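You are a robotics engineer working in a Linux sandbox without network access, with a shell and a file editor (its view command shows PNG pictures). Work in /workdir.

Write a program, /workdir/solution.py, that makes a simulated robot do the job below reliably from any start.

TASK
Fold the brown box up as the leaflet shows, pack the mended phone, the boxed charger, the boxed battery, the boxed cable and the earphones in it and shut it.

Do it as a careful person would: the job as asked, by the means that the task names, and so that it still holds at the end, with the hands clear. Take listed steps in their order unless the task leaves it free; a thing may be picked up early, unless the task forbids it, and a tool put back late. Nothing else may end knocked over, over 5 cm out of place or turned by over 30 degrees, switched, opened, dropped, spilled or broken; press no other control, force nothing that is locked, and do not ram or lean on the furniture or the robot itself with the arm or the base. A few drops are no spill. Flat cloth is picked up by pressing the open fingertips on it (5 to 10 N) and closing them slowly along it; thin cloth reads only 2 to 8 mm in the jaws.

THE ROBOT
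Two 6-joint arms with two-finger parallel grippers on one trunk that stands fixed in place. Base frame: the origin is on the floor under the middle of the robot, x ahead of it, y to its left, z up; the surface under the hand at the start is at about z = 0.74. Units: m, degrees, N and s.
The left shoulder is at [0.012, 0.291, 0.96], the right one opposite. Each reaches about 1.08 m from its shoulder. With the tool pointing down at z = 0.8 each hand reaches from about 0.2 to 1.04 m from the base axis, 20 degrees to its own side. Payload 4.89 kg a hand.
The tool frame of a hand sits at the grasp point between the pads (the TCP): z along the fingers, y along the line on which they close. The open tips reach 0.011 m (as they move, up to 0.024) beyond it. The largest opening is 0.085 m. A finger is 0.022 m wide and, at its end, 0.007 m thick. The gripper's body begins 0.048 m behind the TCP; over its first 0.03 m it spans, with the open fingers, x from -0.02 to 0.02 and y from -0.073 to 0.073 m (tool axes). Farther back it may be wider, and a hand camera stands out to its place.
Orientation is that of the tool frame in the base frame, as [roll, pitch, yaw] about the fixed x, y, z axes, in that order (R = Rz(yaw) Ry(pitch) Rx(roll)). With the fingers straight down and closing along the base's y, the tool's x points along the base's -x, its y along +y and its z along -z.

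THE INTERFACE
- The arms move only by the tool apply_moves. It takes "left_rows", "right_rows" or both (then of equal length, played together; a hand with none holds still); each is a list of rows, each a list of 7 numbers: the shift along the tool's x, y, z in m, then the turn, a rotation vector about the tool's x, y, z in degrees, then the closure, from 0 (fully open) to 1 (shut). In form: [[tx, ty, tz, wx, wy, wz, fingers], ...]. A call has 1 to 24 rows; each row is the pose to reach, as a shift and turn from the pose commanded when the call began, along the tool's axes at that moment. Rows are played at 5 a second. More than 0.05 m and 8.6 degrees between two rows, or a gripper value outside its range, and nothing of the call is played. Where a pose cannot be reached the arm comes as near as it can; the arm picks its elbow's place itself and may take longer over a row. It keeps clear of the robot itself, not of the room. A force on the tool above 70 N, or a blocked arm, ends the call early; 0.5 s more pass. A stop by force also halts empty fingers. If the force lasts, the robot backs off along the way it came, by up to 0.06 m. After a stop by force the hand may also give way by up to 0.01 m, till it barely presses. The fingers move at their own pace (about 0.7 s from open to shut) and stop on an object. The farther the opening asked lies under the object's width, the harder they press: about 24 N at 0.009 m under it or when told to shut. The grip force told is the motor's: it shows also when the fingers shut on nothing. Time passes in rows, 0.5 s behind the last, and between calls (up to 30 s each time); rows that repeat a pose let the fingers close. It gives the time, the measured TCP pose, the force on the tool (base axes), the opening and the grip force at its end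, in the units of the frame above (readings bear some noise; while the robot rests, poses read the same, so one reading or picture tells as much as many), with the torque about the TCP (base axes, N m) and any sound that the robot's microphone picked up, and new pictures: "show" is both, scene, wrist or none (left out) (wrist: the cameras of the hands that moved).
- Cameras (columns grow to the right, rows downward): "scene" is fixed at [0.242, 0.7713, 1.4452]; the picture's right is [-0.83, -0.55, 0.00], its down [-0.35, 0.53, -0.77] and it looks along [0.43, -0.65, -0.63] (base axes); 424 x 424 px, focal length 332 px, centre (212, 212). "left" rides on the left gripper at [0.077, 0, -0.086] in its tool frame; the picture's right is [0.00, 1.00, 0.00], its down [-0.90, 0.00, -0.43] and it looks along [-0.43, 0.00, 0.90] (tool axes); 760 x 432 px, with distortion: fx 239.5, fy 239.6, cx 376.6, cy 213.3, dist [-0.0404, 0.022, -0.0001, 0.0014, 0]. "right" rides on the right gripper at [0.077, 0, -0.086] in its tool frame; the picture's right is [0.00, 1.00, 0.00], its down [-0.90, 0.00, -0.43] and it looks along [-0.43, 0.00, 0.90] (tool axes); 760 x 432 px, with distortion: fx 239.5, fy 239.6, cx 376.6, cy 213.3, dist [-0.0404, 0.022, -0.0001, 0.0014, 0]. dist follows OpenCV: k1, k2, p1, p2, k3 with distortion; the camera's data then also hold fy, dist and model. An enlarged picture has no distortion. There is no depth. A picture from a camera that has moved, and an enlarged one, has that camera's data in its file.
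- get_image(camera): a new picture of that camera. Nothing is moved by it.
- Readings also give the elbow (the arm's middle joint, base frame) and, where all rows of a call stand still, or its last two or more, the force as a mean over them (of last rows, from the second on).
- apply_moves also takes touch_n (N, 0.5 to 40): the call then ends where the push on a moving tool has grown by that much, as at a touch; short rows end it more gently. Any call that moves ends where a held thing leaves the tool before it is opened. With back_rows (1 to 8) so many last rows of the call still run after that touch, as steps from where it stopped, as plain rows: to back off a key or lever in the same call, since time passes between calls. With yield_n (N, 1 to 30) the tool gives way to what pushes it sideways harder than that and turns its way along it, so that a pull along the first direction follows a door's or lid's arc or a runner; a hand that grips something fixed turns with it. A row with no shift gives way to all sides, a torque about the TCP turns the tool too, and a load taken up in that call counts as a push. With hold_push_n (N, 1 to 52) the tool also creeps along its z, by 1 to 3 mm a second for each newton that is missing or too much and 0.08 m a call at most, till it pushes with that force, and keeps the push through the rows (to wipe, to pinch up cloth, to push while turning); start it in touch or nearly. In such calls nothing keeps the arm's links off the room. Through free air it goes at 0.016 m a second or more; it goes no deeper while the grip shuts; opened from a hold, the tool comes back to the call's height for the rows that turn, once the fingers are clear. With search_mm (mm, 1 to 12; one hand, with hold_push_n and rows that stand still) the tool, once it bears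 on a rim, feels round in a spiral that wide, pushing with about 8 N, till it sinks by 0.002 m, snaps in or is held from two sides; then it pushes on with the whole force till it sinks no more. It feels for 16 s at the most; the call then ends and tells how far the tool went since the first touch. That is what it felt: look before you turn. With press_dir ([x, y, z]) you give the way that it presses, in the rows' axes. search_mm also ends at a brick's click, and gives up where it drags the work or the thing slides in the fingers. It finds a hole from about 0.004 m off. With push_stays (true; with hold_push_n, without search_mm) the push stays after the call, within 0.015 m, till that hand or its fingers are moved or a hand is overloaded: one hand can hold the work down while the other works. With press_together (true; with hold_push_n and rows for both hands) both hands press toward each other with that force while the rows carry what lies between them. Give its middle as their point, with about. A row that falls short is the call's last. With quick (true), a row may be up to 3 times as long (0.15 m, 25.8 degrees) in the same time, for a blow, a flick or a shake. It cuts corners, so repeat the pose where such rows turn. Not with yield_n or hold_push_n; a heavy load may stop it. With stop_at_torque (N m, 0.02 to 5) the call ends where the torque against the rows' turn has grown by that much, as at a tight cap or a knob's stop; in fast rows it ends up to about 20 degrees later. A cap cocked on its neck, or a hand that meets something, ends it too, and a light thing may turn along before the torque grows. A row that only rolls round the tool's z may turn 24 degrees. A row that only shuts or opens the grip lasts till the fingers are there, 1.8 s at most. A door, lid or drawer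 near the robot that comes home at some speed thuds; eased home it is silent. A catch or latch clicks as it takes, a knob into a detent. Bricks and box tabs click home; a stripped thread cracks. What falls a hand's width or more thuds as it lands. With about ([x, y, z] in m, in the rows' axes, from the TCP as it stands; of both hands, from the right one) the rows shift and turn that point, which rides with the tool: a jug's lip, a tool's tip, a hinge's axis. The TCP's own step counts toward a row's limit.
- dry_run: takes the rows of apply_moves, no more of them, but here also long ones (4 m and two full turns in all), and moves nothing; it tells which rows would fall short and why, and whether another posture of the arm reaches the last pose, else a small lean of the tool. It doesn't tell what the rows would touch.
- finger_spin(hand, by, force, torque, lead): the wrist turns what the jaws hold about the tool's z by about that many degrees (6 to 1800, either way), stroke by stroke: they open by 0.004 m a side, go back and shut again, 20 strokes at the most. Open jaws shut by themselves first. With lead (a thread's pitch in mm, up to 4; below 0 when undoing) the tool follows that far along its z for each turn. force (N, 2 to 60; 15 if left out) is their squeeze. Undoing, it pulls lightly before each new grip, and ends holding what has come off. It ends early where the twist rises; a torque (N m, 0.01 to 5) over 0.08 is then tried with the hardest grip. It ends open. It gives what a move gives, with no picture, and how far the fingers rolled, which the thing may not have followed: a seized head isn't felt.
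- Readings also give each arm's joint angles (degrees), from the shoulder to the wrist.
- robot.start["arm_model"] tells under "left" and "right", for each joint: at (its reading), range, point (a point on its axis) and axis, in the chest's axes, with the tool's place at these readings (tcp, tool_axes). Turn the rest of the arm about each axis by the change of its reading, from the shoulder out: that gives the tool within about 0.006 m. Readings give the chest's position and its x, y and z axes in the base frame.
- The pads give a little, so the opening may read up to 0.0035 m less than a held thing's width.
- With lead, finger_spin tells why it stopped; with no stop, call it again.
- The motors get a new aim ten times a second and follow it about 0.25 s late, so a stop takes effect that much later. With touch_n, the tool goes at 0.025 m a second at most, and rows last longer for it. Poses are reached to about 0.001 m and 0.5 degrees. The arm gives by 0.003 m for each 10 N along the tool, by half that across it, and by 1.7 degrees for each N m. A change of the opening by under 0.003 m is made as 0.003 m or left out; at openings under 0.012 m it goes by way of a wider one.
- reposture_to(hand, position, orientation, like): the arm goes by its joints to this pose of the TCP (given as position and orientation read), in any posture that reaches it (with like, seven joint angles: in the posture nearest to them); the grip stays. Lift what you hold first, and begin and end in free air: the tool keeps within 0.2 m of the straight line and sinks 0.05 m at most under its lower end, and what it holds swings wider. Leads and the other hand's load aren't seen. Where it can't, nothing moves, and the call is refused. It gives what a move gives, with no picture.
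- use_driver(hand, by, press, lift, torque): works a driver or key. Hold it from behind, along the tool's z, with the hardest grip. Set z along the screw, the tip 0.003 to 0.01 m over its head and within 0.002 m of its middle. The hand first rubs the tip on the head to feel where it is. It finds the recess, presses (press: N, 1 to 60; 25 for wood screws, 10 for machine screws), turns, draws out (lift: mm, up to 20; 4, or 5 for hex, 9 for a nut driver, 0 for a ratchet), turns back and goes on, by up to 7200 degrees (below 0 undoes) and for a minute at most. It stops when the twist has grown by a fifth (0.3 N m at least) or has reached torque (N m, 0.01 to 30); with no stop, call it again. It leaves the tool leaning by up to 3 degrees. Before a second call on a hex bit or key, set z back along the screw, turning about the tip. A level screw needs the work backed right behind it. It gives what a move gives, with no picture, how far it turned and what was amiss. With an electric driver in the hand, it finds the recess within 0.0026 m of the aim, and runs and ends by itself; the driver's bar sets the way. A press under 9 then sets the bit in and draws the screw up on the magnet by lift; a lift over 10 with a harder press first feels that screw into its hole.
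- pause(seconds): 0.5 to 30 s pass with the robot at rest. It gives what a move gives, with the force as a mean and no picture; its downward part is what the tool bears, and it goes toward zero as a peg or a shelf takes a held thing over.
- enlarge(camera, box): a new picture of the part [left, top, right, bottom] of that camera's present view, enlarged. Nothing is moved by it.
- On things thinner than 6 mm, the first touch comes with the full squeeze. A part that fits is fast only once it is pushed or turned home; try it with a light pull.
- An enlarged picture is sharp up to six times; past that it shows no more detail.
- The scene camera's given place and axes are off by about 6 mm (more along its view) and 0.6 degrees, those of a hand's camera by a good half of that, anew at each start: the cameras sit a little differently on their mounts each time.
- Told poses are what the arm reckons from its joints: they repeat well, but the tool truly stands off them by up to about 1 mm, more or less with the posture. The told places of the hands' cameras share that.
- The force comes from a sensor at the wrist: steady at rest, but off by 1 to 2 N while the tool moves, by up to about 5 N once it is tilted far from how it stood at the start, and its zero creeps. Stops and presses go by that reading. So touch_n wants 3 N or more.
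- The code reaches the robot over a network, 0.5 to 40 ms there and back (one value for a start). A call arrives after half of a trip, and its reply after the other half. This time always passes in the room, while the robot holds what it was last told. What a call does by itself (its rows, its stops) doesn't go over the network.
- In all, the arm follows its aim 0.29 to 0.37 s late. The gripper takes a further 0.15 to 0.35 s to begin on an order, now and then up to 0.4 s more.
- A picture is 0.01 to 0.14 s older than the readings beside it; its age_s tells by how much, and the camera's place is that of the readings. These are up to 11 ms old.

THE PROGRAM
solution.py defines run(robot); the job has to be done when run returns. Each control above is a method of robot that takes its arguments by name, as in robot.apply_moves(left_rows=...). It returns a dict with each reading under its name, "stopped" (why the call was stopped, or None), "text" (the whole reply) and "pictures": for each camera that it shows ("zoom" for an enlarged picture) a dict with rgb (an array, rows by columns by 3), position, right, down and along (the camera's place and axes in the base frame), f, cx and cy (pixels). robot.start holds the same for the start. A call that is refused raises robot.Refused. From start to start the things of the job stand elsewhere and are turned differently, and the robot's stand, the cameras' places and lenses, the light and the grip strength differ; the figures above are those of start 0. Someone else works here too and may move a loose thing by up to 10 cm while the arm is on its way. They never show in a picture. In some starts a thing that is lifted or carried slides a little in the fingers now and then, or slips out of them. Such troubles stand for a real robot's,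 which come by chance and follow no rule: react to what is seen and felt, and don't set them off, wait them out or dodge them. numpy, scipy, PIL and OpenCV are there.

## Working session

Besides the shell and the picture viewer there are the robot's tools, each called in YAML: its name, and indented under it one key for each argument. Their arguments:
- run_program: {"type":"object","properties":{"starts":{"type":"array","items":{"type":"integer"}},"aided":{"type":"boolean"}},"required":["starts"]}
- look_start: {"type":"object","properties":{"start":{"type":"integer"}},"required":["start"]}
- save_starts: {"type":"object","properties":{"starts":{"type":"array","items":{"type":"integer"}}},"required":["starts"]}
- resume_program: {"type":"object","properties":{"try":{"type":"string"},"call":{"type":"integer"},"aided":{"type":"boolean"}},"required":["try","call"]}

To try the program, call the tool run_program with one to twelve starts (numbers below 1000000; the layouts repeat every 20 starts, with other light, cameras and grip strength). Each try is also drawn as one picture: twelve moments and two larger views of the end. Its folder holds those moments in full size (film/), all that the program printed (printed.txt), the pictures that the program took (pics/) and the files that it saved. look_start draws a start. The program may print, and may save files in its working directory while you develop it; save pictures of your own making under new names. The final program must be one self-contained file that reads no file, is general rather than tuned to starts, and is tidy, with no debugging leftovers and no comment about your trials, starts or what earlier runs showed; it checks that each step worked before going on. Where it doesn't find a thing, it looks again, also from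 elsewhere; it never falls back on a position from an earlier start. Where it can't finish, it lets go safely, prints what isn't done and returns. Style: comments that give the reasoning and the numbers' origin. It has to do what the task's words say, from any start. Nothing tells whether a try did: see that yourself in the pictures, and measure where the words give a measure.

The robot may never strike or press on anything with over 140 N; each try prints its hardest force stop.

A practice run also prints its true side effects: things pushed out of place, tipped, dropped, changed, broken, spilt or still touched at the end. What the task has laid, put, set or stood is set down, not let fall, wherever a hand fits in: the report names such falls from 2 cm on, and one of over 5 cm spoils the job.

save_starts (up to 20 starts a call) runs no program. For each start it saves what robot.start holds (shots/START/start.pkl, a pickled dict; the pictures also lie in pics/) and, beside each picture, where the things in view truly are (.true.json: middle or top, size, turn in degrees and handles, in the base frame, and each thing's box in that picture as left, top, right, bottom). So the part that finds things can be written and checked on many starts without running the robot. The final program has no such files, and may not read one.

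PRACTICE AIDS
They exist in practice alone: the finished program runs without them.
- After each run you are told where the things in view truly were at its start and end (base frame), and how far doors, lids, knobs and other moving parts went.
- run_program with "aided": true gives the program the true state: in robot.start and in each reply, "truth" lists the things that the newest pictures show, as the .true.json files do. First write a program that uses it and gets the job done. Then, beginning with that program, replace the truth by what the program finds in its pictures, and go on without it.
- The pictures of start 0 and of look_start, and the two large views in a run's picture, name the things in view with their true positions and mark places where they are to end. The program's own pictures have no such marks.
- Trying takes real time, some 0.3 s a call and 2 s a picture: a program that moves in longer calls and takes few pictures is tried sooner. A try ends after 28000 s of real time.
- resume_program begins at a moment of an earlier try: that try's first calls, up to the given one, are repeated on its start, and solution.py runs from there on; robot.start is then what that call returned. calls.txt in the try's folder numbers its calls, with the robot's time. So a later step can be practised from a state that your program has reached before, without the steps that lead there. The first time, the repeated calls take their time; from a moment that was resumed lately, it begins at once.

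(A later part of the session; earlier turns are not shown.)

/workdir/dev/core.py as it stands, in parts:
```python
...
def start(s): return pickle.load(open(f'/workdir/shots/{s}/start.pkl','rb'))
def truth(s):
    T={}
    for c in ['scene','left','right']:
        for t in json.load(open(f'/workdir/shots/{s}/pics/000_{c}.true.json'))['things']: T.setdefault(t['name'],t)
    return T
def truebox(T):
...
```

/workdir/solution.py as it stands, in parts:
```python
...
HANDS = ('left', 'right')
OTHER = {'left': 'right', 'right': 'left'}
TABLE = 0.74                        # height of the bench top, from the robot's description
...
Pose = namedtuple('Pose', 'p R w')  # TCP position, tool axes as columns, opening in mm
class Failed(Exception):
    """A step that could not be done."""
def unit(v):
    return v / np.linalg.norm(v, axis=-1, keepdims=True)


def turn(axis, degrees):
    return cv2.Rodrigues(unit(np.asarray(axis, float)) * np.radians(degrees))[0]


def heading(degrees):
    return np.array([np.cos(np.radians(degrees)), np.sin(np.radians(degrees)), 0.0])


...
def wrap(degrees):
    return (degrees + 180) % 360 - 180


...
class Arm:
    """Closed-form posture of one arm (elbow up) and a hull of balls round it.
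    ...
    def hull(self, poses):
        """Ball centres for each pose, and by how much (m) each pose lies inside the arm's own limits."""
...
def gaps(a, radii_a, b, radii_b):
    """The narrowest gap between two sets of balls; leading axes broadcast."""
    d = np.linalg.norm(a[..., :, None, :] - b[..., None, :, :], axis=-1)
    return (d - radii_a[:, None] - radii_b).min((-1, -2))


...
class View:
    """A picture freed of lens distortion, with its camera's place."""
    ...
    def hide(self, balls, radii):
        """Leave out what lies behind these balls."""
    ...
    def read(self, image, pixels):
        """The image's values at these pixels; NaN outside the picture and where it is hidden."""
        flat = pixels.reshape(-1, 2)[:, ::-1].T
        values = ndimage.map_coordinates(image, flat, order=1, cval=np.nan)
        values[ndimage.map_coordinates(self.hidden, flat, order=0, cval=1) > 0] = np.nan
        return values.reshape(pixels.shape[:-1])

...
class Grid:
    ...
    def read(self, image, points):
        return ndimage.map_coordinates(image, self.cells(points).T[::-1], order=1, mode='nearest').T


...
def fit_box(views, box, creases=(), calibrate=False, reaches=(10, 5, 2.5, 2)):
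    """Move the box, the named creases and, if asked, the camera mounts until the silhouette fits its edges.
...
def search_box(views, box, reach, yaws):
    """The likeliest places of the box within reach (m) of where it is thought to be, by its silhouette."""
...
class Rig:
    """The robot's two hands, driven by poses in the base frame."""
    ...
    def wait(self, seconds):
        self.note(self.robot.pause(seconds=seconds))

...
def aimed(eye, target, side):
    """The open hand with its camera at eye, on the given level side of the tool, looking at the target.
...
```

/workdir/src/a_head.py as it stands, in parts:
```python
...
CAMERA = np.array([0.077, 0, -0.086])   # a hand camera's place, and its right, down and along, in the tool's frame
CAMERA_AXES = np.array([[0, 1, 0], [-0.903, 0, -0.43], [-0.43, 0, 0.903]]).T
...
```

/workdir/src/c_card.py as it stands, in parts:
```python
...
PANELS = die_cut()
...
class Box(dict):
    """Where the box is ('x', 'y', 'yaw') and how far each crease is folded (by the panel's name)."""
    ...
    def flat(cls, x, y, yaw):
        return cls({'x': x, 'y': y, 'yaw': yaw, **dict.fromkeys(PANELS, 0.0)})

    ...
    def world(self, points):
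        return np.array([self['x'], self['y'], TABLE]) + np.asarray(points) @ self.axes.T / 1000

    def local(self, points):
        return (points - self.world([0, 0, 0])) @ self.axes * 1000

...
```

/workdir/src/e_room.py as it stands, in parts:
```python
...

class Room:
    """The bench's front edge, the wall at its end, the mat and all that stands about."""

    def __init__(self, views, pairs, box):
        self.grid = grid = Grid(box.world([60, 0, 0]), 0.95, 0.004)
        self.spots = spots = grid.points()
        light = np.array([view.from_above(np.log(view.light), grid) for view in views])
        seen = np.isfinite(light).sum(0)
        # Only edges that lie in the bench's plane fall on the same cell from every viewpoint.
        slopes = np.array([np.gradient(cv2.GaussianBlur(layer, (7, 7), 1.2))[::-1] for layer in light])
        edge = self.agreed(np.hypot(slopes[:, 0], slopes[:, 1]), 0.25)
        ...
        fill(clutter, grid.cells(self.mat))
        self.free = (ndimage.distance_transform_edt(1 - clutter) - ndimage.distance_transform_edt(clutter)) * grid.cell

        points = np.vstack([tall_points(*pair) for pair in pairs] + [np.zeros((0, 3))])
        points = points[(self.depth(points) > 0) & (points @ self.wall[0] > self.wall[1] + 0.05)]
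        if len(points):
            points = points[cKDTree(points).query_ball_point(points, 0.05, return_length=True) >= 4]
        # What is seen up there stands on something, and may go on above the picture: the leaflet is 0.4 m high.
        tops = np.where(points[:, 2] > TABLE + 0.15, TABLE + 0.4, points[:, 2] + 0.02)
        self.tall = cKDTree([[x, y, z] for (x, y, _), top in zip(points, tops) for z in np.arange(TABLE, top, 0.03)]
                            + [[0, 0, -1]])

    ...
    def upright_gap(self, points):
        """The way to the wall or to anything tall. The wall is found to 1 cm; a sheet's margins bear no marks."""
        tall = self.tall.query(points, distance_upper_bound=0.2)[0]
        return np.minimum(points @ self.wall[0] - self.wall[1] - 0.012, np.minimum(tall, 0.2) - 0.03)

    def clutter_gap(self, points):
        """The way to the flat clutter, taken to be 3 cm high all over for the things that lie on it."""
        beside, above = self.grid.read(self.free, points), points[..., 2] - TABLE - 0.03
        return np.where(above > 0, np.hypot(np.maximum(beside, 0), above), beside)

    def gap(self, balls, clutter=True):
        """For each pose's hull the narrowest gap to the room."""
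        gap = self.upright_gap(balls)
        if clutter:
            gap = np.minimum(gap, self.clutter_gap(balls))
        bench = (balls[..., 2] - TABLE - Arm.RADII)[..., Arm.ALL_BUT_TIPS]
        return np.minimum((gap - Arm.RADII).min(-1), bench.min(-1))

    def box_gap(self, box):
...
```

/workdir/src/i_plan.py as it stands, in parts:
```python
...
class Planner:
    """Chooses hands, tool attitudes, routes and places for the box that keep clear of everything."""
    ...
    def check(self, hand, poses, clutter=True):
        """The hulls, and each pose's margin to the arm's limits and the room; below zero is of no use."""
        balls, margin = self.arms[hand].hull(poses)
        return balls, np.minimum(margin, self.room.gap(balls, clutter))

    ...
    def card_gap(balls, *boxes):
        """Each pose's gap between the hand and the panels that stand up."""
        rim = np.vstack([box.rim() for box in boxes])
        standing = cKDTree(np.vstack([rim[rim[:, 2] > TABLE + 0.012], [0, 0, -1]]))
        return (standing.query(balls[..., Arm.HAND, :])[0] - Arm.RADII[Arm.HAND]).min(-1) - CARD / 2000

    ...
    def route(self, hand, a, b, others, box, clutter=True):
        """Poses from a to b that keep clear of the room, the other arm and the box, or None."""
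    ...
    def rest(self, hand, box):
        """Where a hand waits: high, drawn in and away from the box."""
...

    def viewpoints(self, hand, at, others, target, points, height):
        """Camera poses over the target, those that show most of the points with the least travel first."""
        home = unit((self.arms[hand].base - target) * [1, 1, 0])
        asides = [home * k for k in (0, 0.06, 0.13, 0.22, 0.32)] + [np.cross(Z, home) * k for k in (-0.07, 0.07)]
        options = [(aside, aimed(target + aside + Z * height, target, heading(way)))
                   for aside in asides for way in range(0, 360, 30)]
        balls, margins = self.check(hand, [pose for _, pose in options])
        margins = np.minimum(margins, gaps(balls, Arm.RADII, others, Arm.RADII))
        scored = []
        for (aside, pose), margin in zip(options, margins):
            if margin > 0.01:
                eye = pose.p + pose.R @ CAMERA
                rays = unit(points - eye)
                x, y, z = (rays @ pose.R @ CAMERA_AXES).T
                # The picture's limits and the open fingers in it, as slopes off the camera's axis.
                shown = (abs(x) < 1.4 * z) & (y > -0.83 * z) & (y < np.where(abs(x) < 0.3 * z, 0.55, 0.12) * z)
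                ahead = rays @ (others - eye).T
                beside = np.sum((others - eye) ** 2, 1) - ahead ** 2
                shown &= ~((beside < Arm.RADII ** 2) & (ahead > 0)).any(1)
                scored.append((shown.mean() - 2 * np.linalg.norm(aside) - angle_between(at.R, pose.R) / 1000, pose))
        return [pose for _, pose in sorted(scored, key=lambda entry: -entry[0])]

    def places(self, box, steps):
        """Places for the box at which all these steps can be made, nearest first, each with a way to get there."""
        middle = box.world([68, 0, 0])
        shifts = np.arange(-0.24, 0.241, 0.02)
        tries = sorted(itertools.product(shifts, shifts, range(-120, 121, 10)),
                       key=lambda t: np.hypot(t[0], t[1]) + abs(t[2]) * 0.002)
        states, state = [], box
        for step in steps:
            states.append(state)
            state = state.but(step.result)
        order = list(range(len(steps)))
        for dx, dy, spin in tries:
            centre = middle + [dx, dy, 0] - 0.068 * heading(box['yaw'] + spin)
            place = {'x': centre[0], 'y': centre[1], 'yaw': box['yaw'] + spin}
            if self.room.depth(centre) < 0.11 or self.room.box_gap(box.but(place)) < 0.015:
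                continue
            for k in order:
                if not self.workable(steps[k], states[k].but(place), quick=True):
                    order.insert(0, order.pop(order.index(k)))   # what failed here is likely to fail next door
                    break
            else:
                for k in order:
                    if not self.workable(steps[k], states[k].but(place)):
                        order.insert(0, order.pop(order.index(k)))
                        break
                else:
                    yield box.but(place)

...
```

```bash
cd /workdir; python3 - <<'E'
import re
p='src/e_room.py'; s=open(p).read()
s=s.replace('''class Room:
    """The bench's front edge, the wall at its end, the mat and all that stands about."""
''','''class Bench:
    """The room as far as it is known before the first look round: a bare bench."""

    def gap(self, balls, clutter=True):
        """For each pose's hull the narrowest gap to the room."""
        return (balls[..., 2] - TABLE - Arm.RADII)[..., Arm.ALL_BUT_TIPS].min(-1)


class Room(Bench):
    """The bench's front edge, the wall at its end, the mat and all that stands about."""
''')
s=s.replace('''        """For each pose's hull the narrowest gap to the room."""
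        gap = self.upright_gap(balls)
        if clutter:
            gap = np.minimum(gap, self.clutter_gap(balls))
        bench = (balls[..., 2] - TABLE - Arm.RADII)[..., Arm.ALL_BUT_TIPS]
        return np.minimum((gap - Arm.RADII).min(-1), bench.min(-1))
''','''        gap = self.upright_gap(balls)
        if clutter:
            gap = np.minimum(gap, self.clutter_gap(balls))
        return np.minimum((gap - Arm.RADII).min(-1), super().gap(balls))
''')
s=s.replace("TABLE + 0.15, TABLE + 0.4","TABLE + 0.12, TABLE + 0.4")
open(p,'w').write(s)

p='src/i_plan.py'; s=open(p).read()
a=s.index('    def viewpoints'); b=s.index('    def places')
s=s[:a]+'''    def viewpoints(self, hand, others, box, eye, target, points, roll):
        """Camera poses near eye that look at the target: first those that show most points at about that roll."""
        arm = self.arms[hand]
        home = unit((arm.base - eye) * [1, 1, 0])
        asides = [home * k for k in (0, 0.06, 0.13, 0.22, 0.32)] + [np.cross(Z, home) * k for k in (-0.07, 0.07)]
        options = [(aside, aimed(eye + aside, target, heading(way))) for aside in asides for way in range(0, 360, 30)]
        balls, margins = self.check(hand, [pose for _, pose in options])
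        margins = np.min([margins, gaps(balls, Arm.RADII, others, Arm.RADII), self.card_gap(balls, box)], 0)
        scored = []
        for (aside, pose), margin in zip(options, margins):
            if margin > 0.012:
                lens = pose.p + pose.R @ CAMERA
                rays = unit(points - lens)
                x, y, z = (rays @ pose.R @ CAMERA_AXES).T
                # The picture's limits and the open fingers in it, as slopes off the camera's axis.
                shown = (abs(x) < 1.4 * z) & (y > -0.83 * z) & (y < np.where(abs(x) < 0.3 * z, 0.55, 0.12) * z)
                ahead = rays @ (others - lens).T
                beside = np.sum((others - lens) ** 2, 1) - ahead ** 2
                shown &= ~((beside < Arm.RADII ** 2) & (ahead > 0)).any(1)
                cost = 1.5 * np.linalg.norm(aside) + abs(arm.roll(pose.p, pose.R) - roll) / 500
                scored.append((shown.mean() - cost, pose))
        return [pose for _, pose in sorted(scored, key=lambda entry: -entry[0])]

'''+s[b:]
open(p,'w').write(s)
E
cat > src/k_job.py <<'E'
# ---------------------------------------------------------------------------------------------- the job

class Job:
    """Looks, plans, acts and checks, step by step."""

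    def __init__(self, robot):
        self.rig = Rig(robot)
        self.planner = Planner(self.rig.arms, Bench())
        self.box = Box.flat(0.6, 0, 0)   # only the middle of the first search
        self.pinned = None               # the hand that pins the box down, and how

    # ---- getting about

    def way(self, hand, goal, clutter=True):
        return self.planner.route(hand, self.rig.at[hand], goal, self.rig.balls(OTHER[hand]), self.box, clutter)

    def travel(self, hand, goal, clutter=True):
        path = self.way(hand, goal, clutter)
        if path is None:
            raise Failed(f'there is no free way for the {hand} hand')
        self.rig.move(hand, *path, rest=1)

    def park(self, hand):
        self.travel(hand, self.planner.rest(hand, self.box))

    def look(self, hand, eye, target, points, roll=None):
        """A picture of the points from near eye."""
        rig = self.rig
        if roll is None:
            roll = rig.arms[hand].roll(*rig.at[hand][:2])
        for pose in self.planner.viewpoints(hand, rig.balls(OTHER[hand]), self.box, eye, target, points, roll)[:12]:
            path = self.way(hand, pose)
            if path:
                rig.move(hand, *path, rest=1)
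                return rig.view(hand)
        raise Failed(f'the {hand} hand finds no place to look from')

    # ---- the first look round

    def find_blank(self):
        """Search the start pictures for the blank, then new ones from wherever the hands can look."""
        rig = self.rig
        views = [rig.view(camera, picture) for camera, picture in rig.robot.start['pictures'].items()]
        for hand, way in ((None, 0), ('left', 30), ('right', -30), ('left', -10), ('right', 10)):
            if hand:
                target = rig.arms[hand].base * [1, 1, 0] + 0.6 * heading(way) + Z * TABLE
                views += [self.look(hand, target - 0.25 * heading(way) + 0.4 * Z, target, target[None])]
                self.park(hand)
                views += [rig.view('scene')]
            guesses = search_box(views, self.box, 0.6, range(0, 360, 5))
            box, _ = max((fit_box(views, guess) for guess in guesses), key=lambda fit: fit[1])
            box, share = fit_box(views, box, calibrate=True)
            if share > 0.6:
                self.box = box
                return views
        raise Failed('the flat box was not found')

    def locate(self, views, box, creases=()):
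        """The box fitted to the views; if it is not where it was, it is searched for in a hand's breadth round it."""
        fits = [fit_box(views, box, creases)]
        if fits[0][1] < 0.7:
            fits += [fit_box(views, guess, creases)
                     for guess in search_box(views, box, 0.16, box['yaw'] + np.arange(-45, 46, 5))]
        return max(fits, key=lambda fit: fit[1])

    def calibrate(self, hand):
        """Find the error of a hand camera's mount: turned about, it shifts the blank the other way."""
        for _ in range(3):
            middle, rim = self.box.world([50, 0, 0]), self.box.rim()
            home = unit((self.rig.arms[hand].base - middle) * [1, 1, 0])
            views = [self.look(hand, middle + back * home + height * Z, middle, rim, roll)
                     for back, height, roll in ((0.16, 0.33, 0), (0.03, 0.29, 110), (0.03, 0.29, -110))]
            self.box = self.locate(views[-1:], self.box)[0]
            for _ in range(2):
                self.box = fit_box(views, self.box, calibrate=True)[0]
            # Had the blank been moved between the pictures, each would put it somewhere else.
            singles = [fit_box([view], self.box) for view in views]
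            if all(share > 0.6 and moved(box, self.box) < 0.002 for box, share in singles):
                return views
            self.rig.mounts[hand] = np.zeros(6)
        raise Failed(f'the pictures of the {hand} camera do not agree')

    def look_beyond(self, hand):
        """Two pictures 4 cm apart of what stands behind the blank; shut fingers hide less of it."""
        middle = self.box.world([50, 0, 0])
        home = unit((self.rig.arms[hand].base - middle) * [1, 1, 0])
        eye = middle + 0.18 * home + 0.33 * Z
        pair = []
        for shift in np.outer((-0.02, 0.02), np.cross(Z, home)):
            self.travel(hand, aimed(eye + shift, middle - 0.2 * home + shift, home)._replace(w=0.0))
            self.rig.wait(1)
            pair.append(self.rig.view(hand))
        return pair

    def survey(self):
        """Find the blank, set the hand cameras right on it, and map what the arms have to keep clear of."""
        views = self.find_blank()
        pairs = [self.look_beyond('left')]
        views += [pairs[0][0]] + self.calibrate('left')
        self.park('left')
        self.planner.room = Room(views, pairs, self.box)
        views += self.calibrate('right')
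        mat = self.planner.room.mat
        views += [self.look('right', (mat.mean(0) + self.box.world([0, 0, 0])) / 2 + 0.36 * Z, mat.mean(0), mat)]
        self.park('right')
        self.planner.room = Room(views + [self.rig.view('scene')], pairs, self.box)


E
cat >> src/c_card.py <<'E'
def moved(a, b):
    """How far the corners of the base lie apart in two findings of the box."""
    corners = [[u, v, 0] for u in (-82, 82) for v in (-112, 112)]
    return np.linalg.norm(a.world(corners) - b.world(corners), axis=1).max()


E
cat > dev/hook.py <<'E'
# ---- dev hook
import pickle, time as _t
LOG=[]; T={}
def true_box():
    b=T['brown box']; C=np.array(b['centre'][:2]); A=[];B=[]
    for n,t in T.items():
        k={'left side':(0,111.5),'right side':(0,-111.5),'front wall':(-81.5,0),'back wall':(81.5,0)}.get(n[10:])
        if k and 'pivot' in t and t['stamp']==b['stamp']: A.append(k); B.append(t['pivot'][:2])
    A=np.array(A+[(0,0)])/1000; B=np.array(B+[C]); a=A-A.mean(0); c=B-B.mean(0)
    th=np.degrees(np.arctan2((a[:,0]*c[:,1]-a[:,1]*c[:,0]).sum(),(a*c).sum())) if len(A)>2 else b['yaw']+90
    C=B.mean(0)-turn(Z,th)[:2,:2]@A.mean(0); box=Box.flat(C[0],C[1],th)
    for n,t in T.items():
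        k=n[10:].replace('lid wing','wing').replace('lid flap','flap')
        if 'now' in t and k in PANELS: box[k]=t['now']
    return box
_note,_view=Rig.note,Rig.view
def note(self,reply):
    if reply.get('pictures'):
        for t in reply.get('truth') or []: T[t['name']]=dict(t,stamp=reply['t'])
    if reply.get('stopped') and 'touch' not in reply['stopped']: print('   stop',reply['t'],reply['stopped'][:150])
    return _note(self,reply)
def view(self,camera,picture=None):
    if picture is None: picture=self.note(self.robot.get_image(camera=camera))['pictures'][camera]
    elif not T: note(self,self.robot.start)
    p=dict(picture); p['rgb']=cv2.imencode('.png',np.ascontiguousarray(p['rgb']))[1].tobytes()
    import traceback
    LOG.append(dict(camera=camera,picture=p,at={h:tuple(a) for h,a in self.at.items()},truth=dict(T),t=self.readings['t'],mounts={k:v.copy() for k,v in self.mounts.items()},
        box=dict(JOB[0].box),by=[f.name for f in traceback.extract_stack()[-6:-1]]))
    return _view(self,camera,picture)
Rig.note,Rig.view=note,view
JOB=[]; _init=Job.__init__
def init(self,robot): _init(self,robot); JOB.append(self)
Job.__init__=init
def short(n): return ''.join(w[0] for w in n.split())
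def report(job,tag,keys=()):
    s=f"{job.rig.readings['t']:.0f} {tag}"
    if 'brown box' in T:
        tb=true_box(); b=job.box
        s+=f" err={np.round(tb.local(b.world([0,0,0]))[:2],1).tolist()},{wrap(b['yaw']-tb['yaw']):.1f} "+' '.join(f"{short(k)}={b[k]:.0f}/{tb[k]:.0f}" for k in PANELS if k in keys or abs(b[k]-tb[k])>6)
    else: s+=' '+' '.join(f"{short(k)}={job.box[k]:.0f}" for k in keys)
    print(s)
def save(): pickle.dump(LOG,open('log.pkl','wb'))
E
cat > dev/r1.py <<'E'
def run(robot):
    job=Job(robot); t=_t.process_time()
    try:
        job.survey(); R=job.planner.room; report(job,'survey')
        print(R.front[0][:2].round(3),round(R.front[1],3),R.wall[0][:2].round(3),round(R.wall[1],3),R.mat.mean(0).round(3),R.tall.n,'cpu',round(_t.process_time()-t))
        m=R.mat.mean(0)
        for h,roll,H in (('right',0,0.25),('left',90,0.25)):
            try: job.look(h,m+Z*H,m,R.mat,roll); job.park(h)
            except Failed as e: print(e)
    finally: save()
E
cat > dev/mk.sh <<'E'
#!/bin/sh
cd /workdir; cat src/[a-y]_*.py dev/hook.py "$@" > solution.py; python3 -m py_compile solution.py
E
chmod +x dev/mk.sh; dev/mk.sh dev/r1.py
cat >> dev/core.py <<'E'
def loadlog(path):
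    L=pickle.load(open(path+'/log.pkl','rb')); s=int(path.split('start')[1].split('_')[0])%20; S=start(s); arms={h:Arm(S,h) for h in HANDS}
    m={k:v.copy() for k,v in L[-1]['mounts'].items()}
    for e in L:
        p=dict(e['picture']); p['rgb']=cv2.imdecode(np.frombuffer(p['rgb'],np.uint8),-1); c=e['camera']; v=View(p,c,m)
        for h in HANDS:
            sh=slice(0,16) if h==c else slice(None); v.hide(arms[h].hull([Pose(*e['at'][h])])[0][0][sh],Arm.RADII[sh])
        e['view']=v; e['box']=Box(e['box'])
    return L,arms
class Fake:
    """kinematic stand-in for the robot: blank pictures, exact moves"""
E
python3 - <<'E'
exec(open('/workdir/dev/core.py').read())
# dry check of the survey's motions
for s in range(20):
    S=start(s)
    class Rb: start=S
    job=Job(Rb); job.box=truebox(truth(s)); rig=job.rig; n=[0]
    def move(hand,*poses,**k): rig.at[hand]=poses[-1]; n[0]+=len(poses)
    rig.move=move; rig.wait=lambda s:0; out=[]
    rig.view=lambda h: out.append(round(float(rig.arms[h].roll(*rig.at[h][:2]))))
    t=time.time()
    try:
        job.look_beyond('left')
        for hand in HANDS:
            middle, rim = job.box.world([50, 0, 0]), job.box.rim(); home = unit((rig.arms[hand].base - middle) * [1, 1, 0])
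            for back, height, roll in ((0.16, 0.33, 0), (0.03, 0.29, 110), (0.03, 0.29, -110)): job.look(hand, middle + back * home + height * Z, middle, rim, roll)
            job.park(hand)
    except Failed as e: print(e)
    print(s,out,n,round(time.time()-t,1))
E
```

```text
0 [14, 10, -13, 92, -99, -32, 109, -85] [158] 0.2
1 [21, 16, -8, 122, -128, 15, 133, -127] [185] 0.2
2 [12, 9, 36, 89, -105, -37, 103, -61] [145] 0.2
3 [17, 12, 28, 79, -111, -58, 105, -83] [157] 0.2
4 [13, 10, 56, 112, -112, -39, 132, -91] [166] 0.2
5 [14, 10, 35, 87, -138, 43, 105, -87] [142] 0.2
6 [14, 10, 47, 102, -122, -42, 91, -93] [160] 0.2
7 [22, 16, 41, 91, -93, -41, 134, -95] [161] 0.2
8 [15, 11, 50, 105, -118, -38, 97, -60] [153] 0.2
9 [13, 10, 26, 50, -115, -67, 95, -93] [150] 0.2
10 [16, 12, -16, 118, -19, 20, 77, -114] [148] 0.2
11 [12, 9, 60, 86, -108, -39, 133, -92] [161] 0.2
12 [14, 10, 33, 56, -107, -35, 104, -87] [143] 0.2
13 [13, 10, 34, 86, -107, 41, 102, -90] [139] 0.2
14 [15, 11, 24, 74, -118, 55, 98, -87] [134] 0.2
15 [15, 11, 60, 86, -105, -32, 107, -55] [140] 0.2
16 [13, 9, 40, 93, -100, -34, 107, -87] [151] 0.2
17 [16, 12, 60, 86, -104, -31, 108, -54] [142] 0.2
18 [13, 10, 35, 88, -105, -62, 104, -88] [156] 0.2
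19 [15, 11, -40, 120, -102, -31, 109, -148] [186] 0.2
```

```bash
cd /workdir; python3 - <<'E'
p='src/i_plan.py'; s=open(p).read()
s=s.replace('''    def viewpoints(self, hand, others, box, eye, target, points, roll):
        """Camera poses near eye that look at the target: first those that show most points at about that roll."""''','''    def viewpoints(self, hand, others, box, eye, target, points, roll, leeway):
        """Camera poses near eye that look at the target: first those that show most points, at about that roll."""''')
s=s.replace("abs(arm.roll(pose.p, pose.R) - roll) / 500","abs(arm.roll(pose.p, pose.R) - roll) / leeway")
open(p,'w').write(s)
p='src/k_job.py'; s=open(p).read()
s=s.replace('''        if roll is None:
            roll = rig.arms[hand].roll(*rig.at[hand][:2])
        for pose in self.planner.viewpoints(hand, rig.balls(OTHER[hand]), self.box, eye, target, points, roll)[:12]:''','''        rolling = (rig.arms[hand].roll(*rig.at[hand][:2]), 1500) if roll is None else (roll, 150)
        for pose in self.planner.viewpoints(hand, rig.balls(OTHER[hand]), self.box, eye, target, points, *rolling)[:12]:''')
open(p,'w').write(s)
E
dev/mk.sh dev/r1.py
```

```text
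(no output)
```

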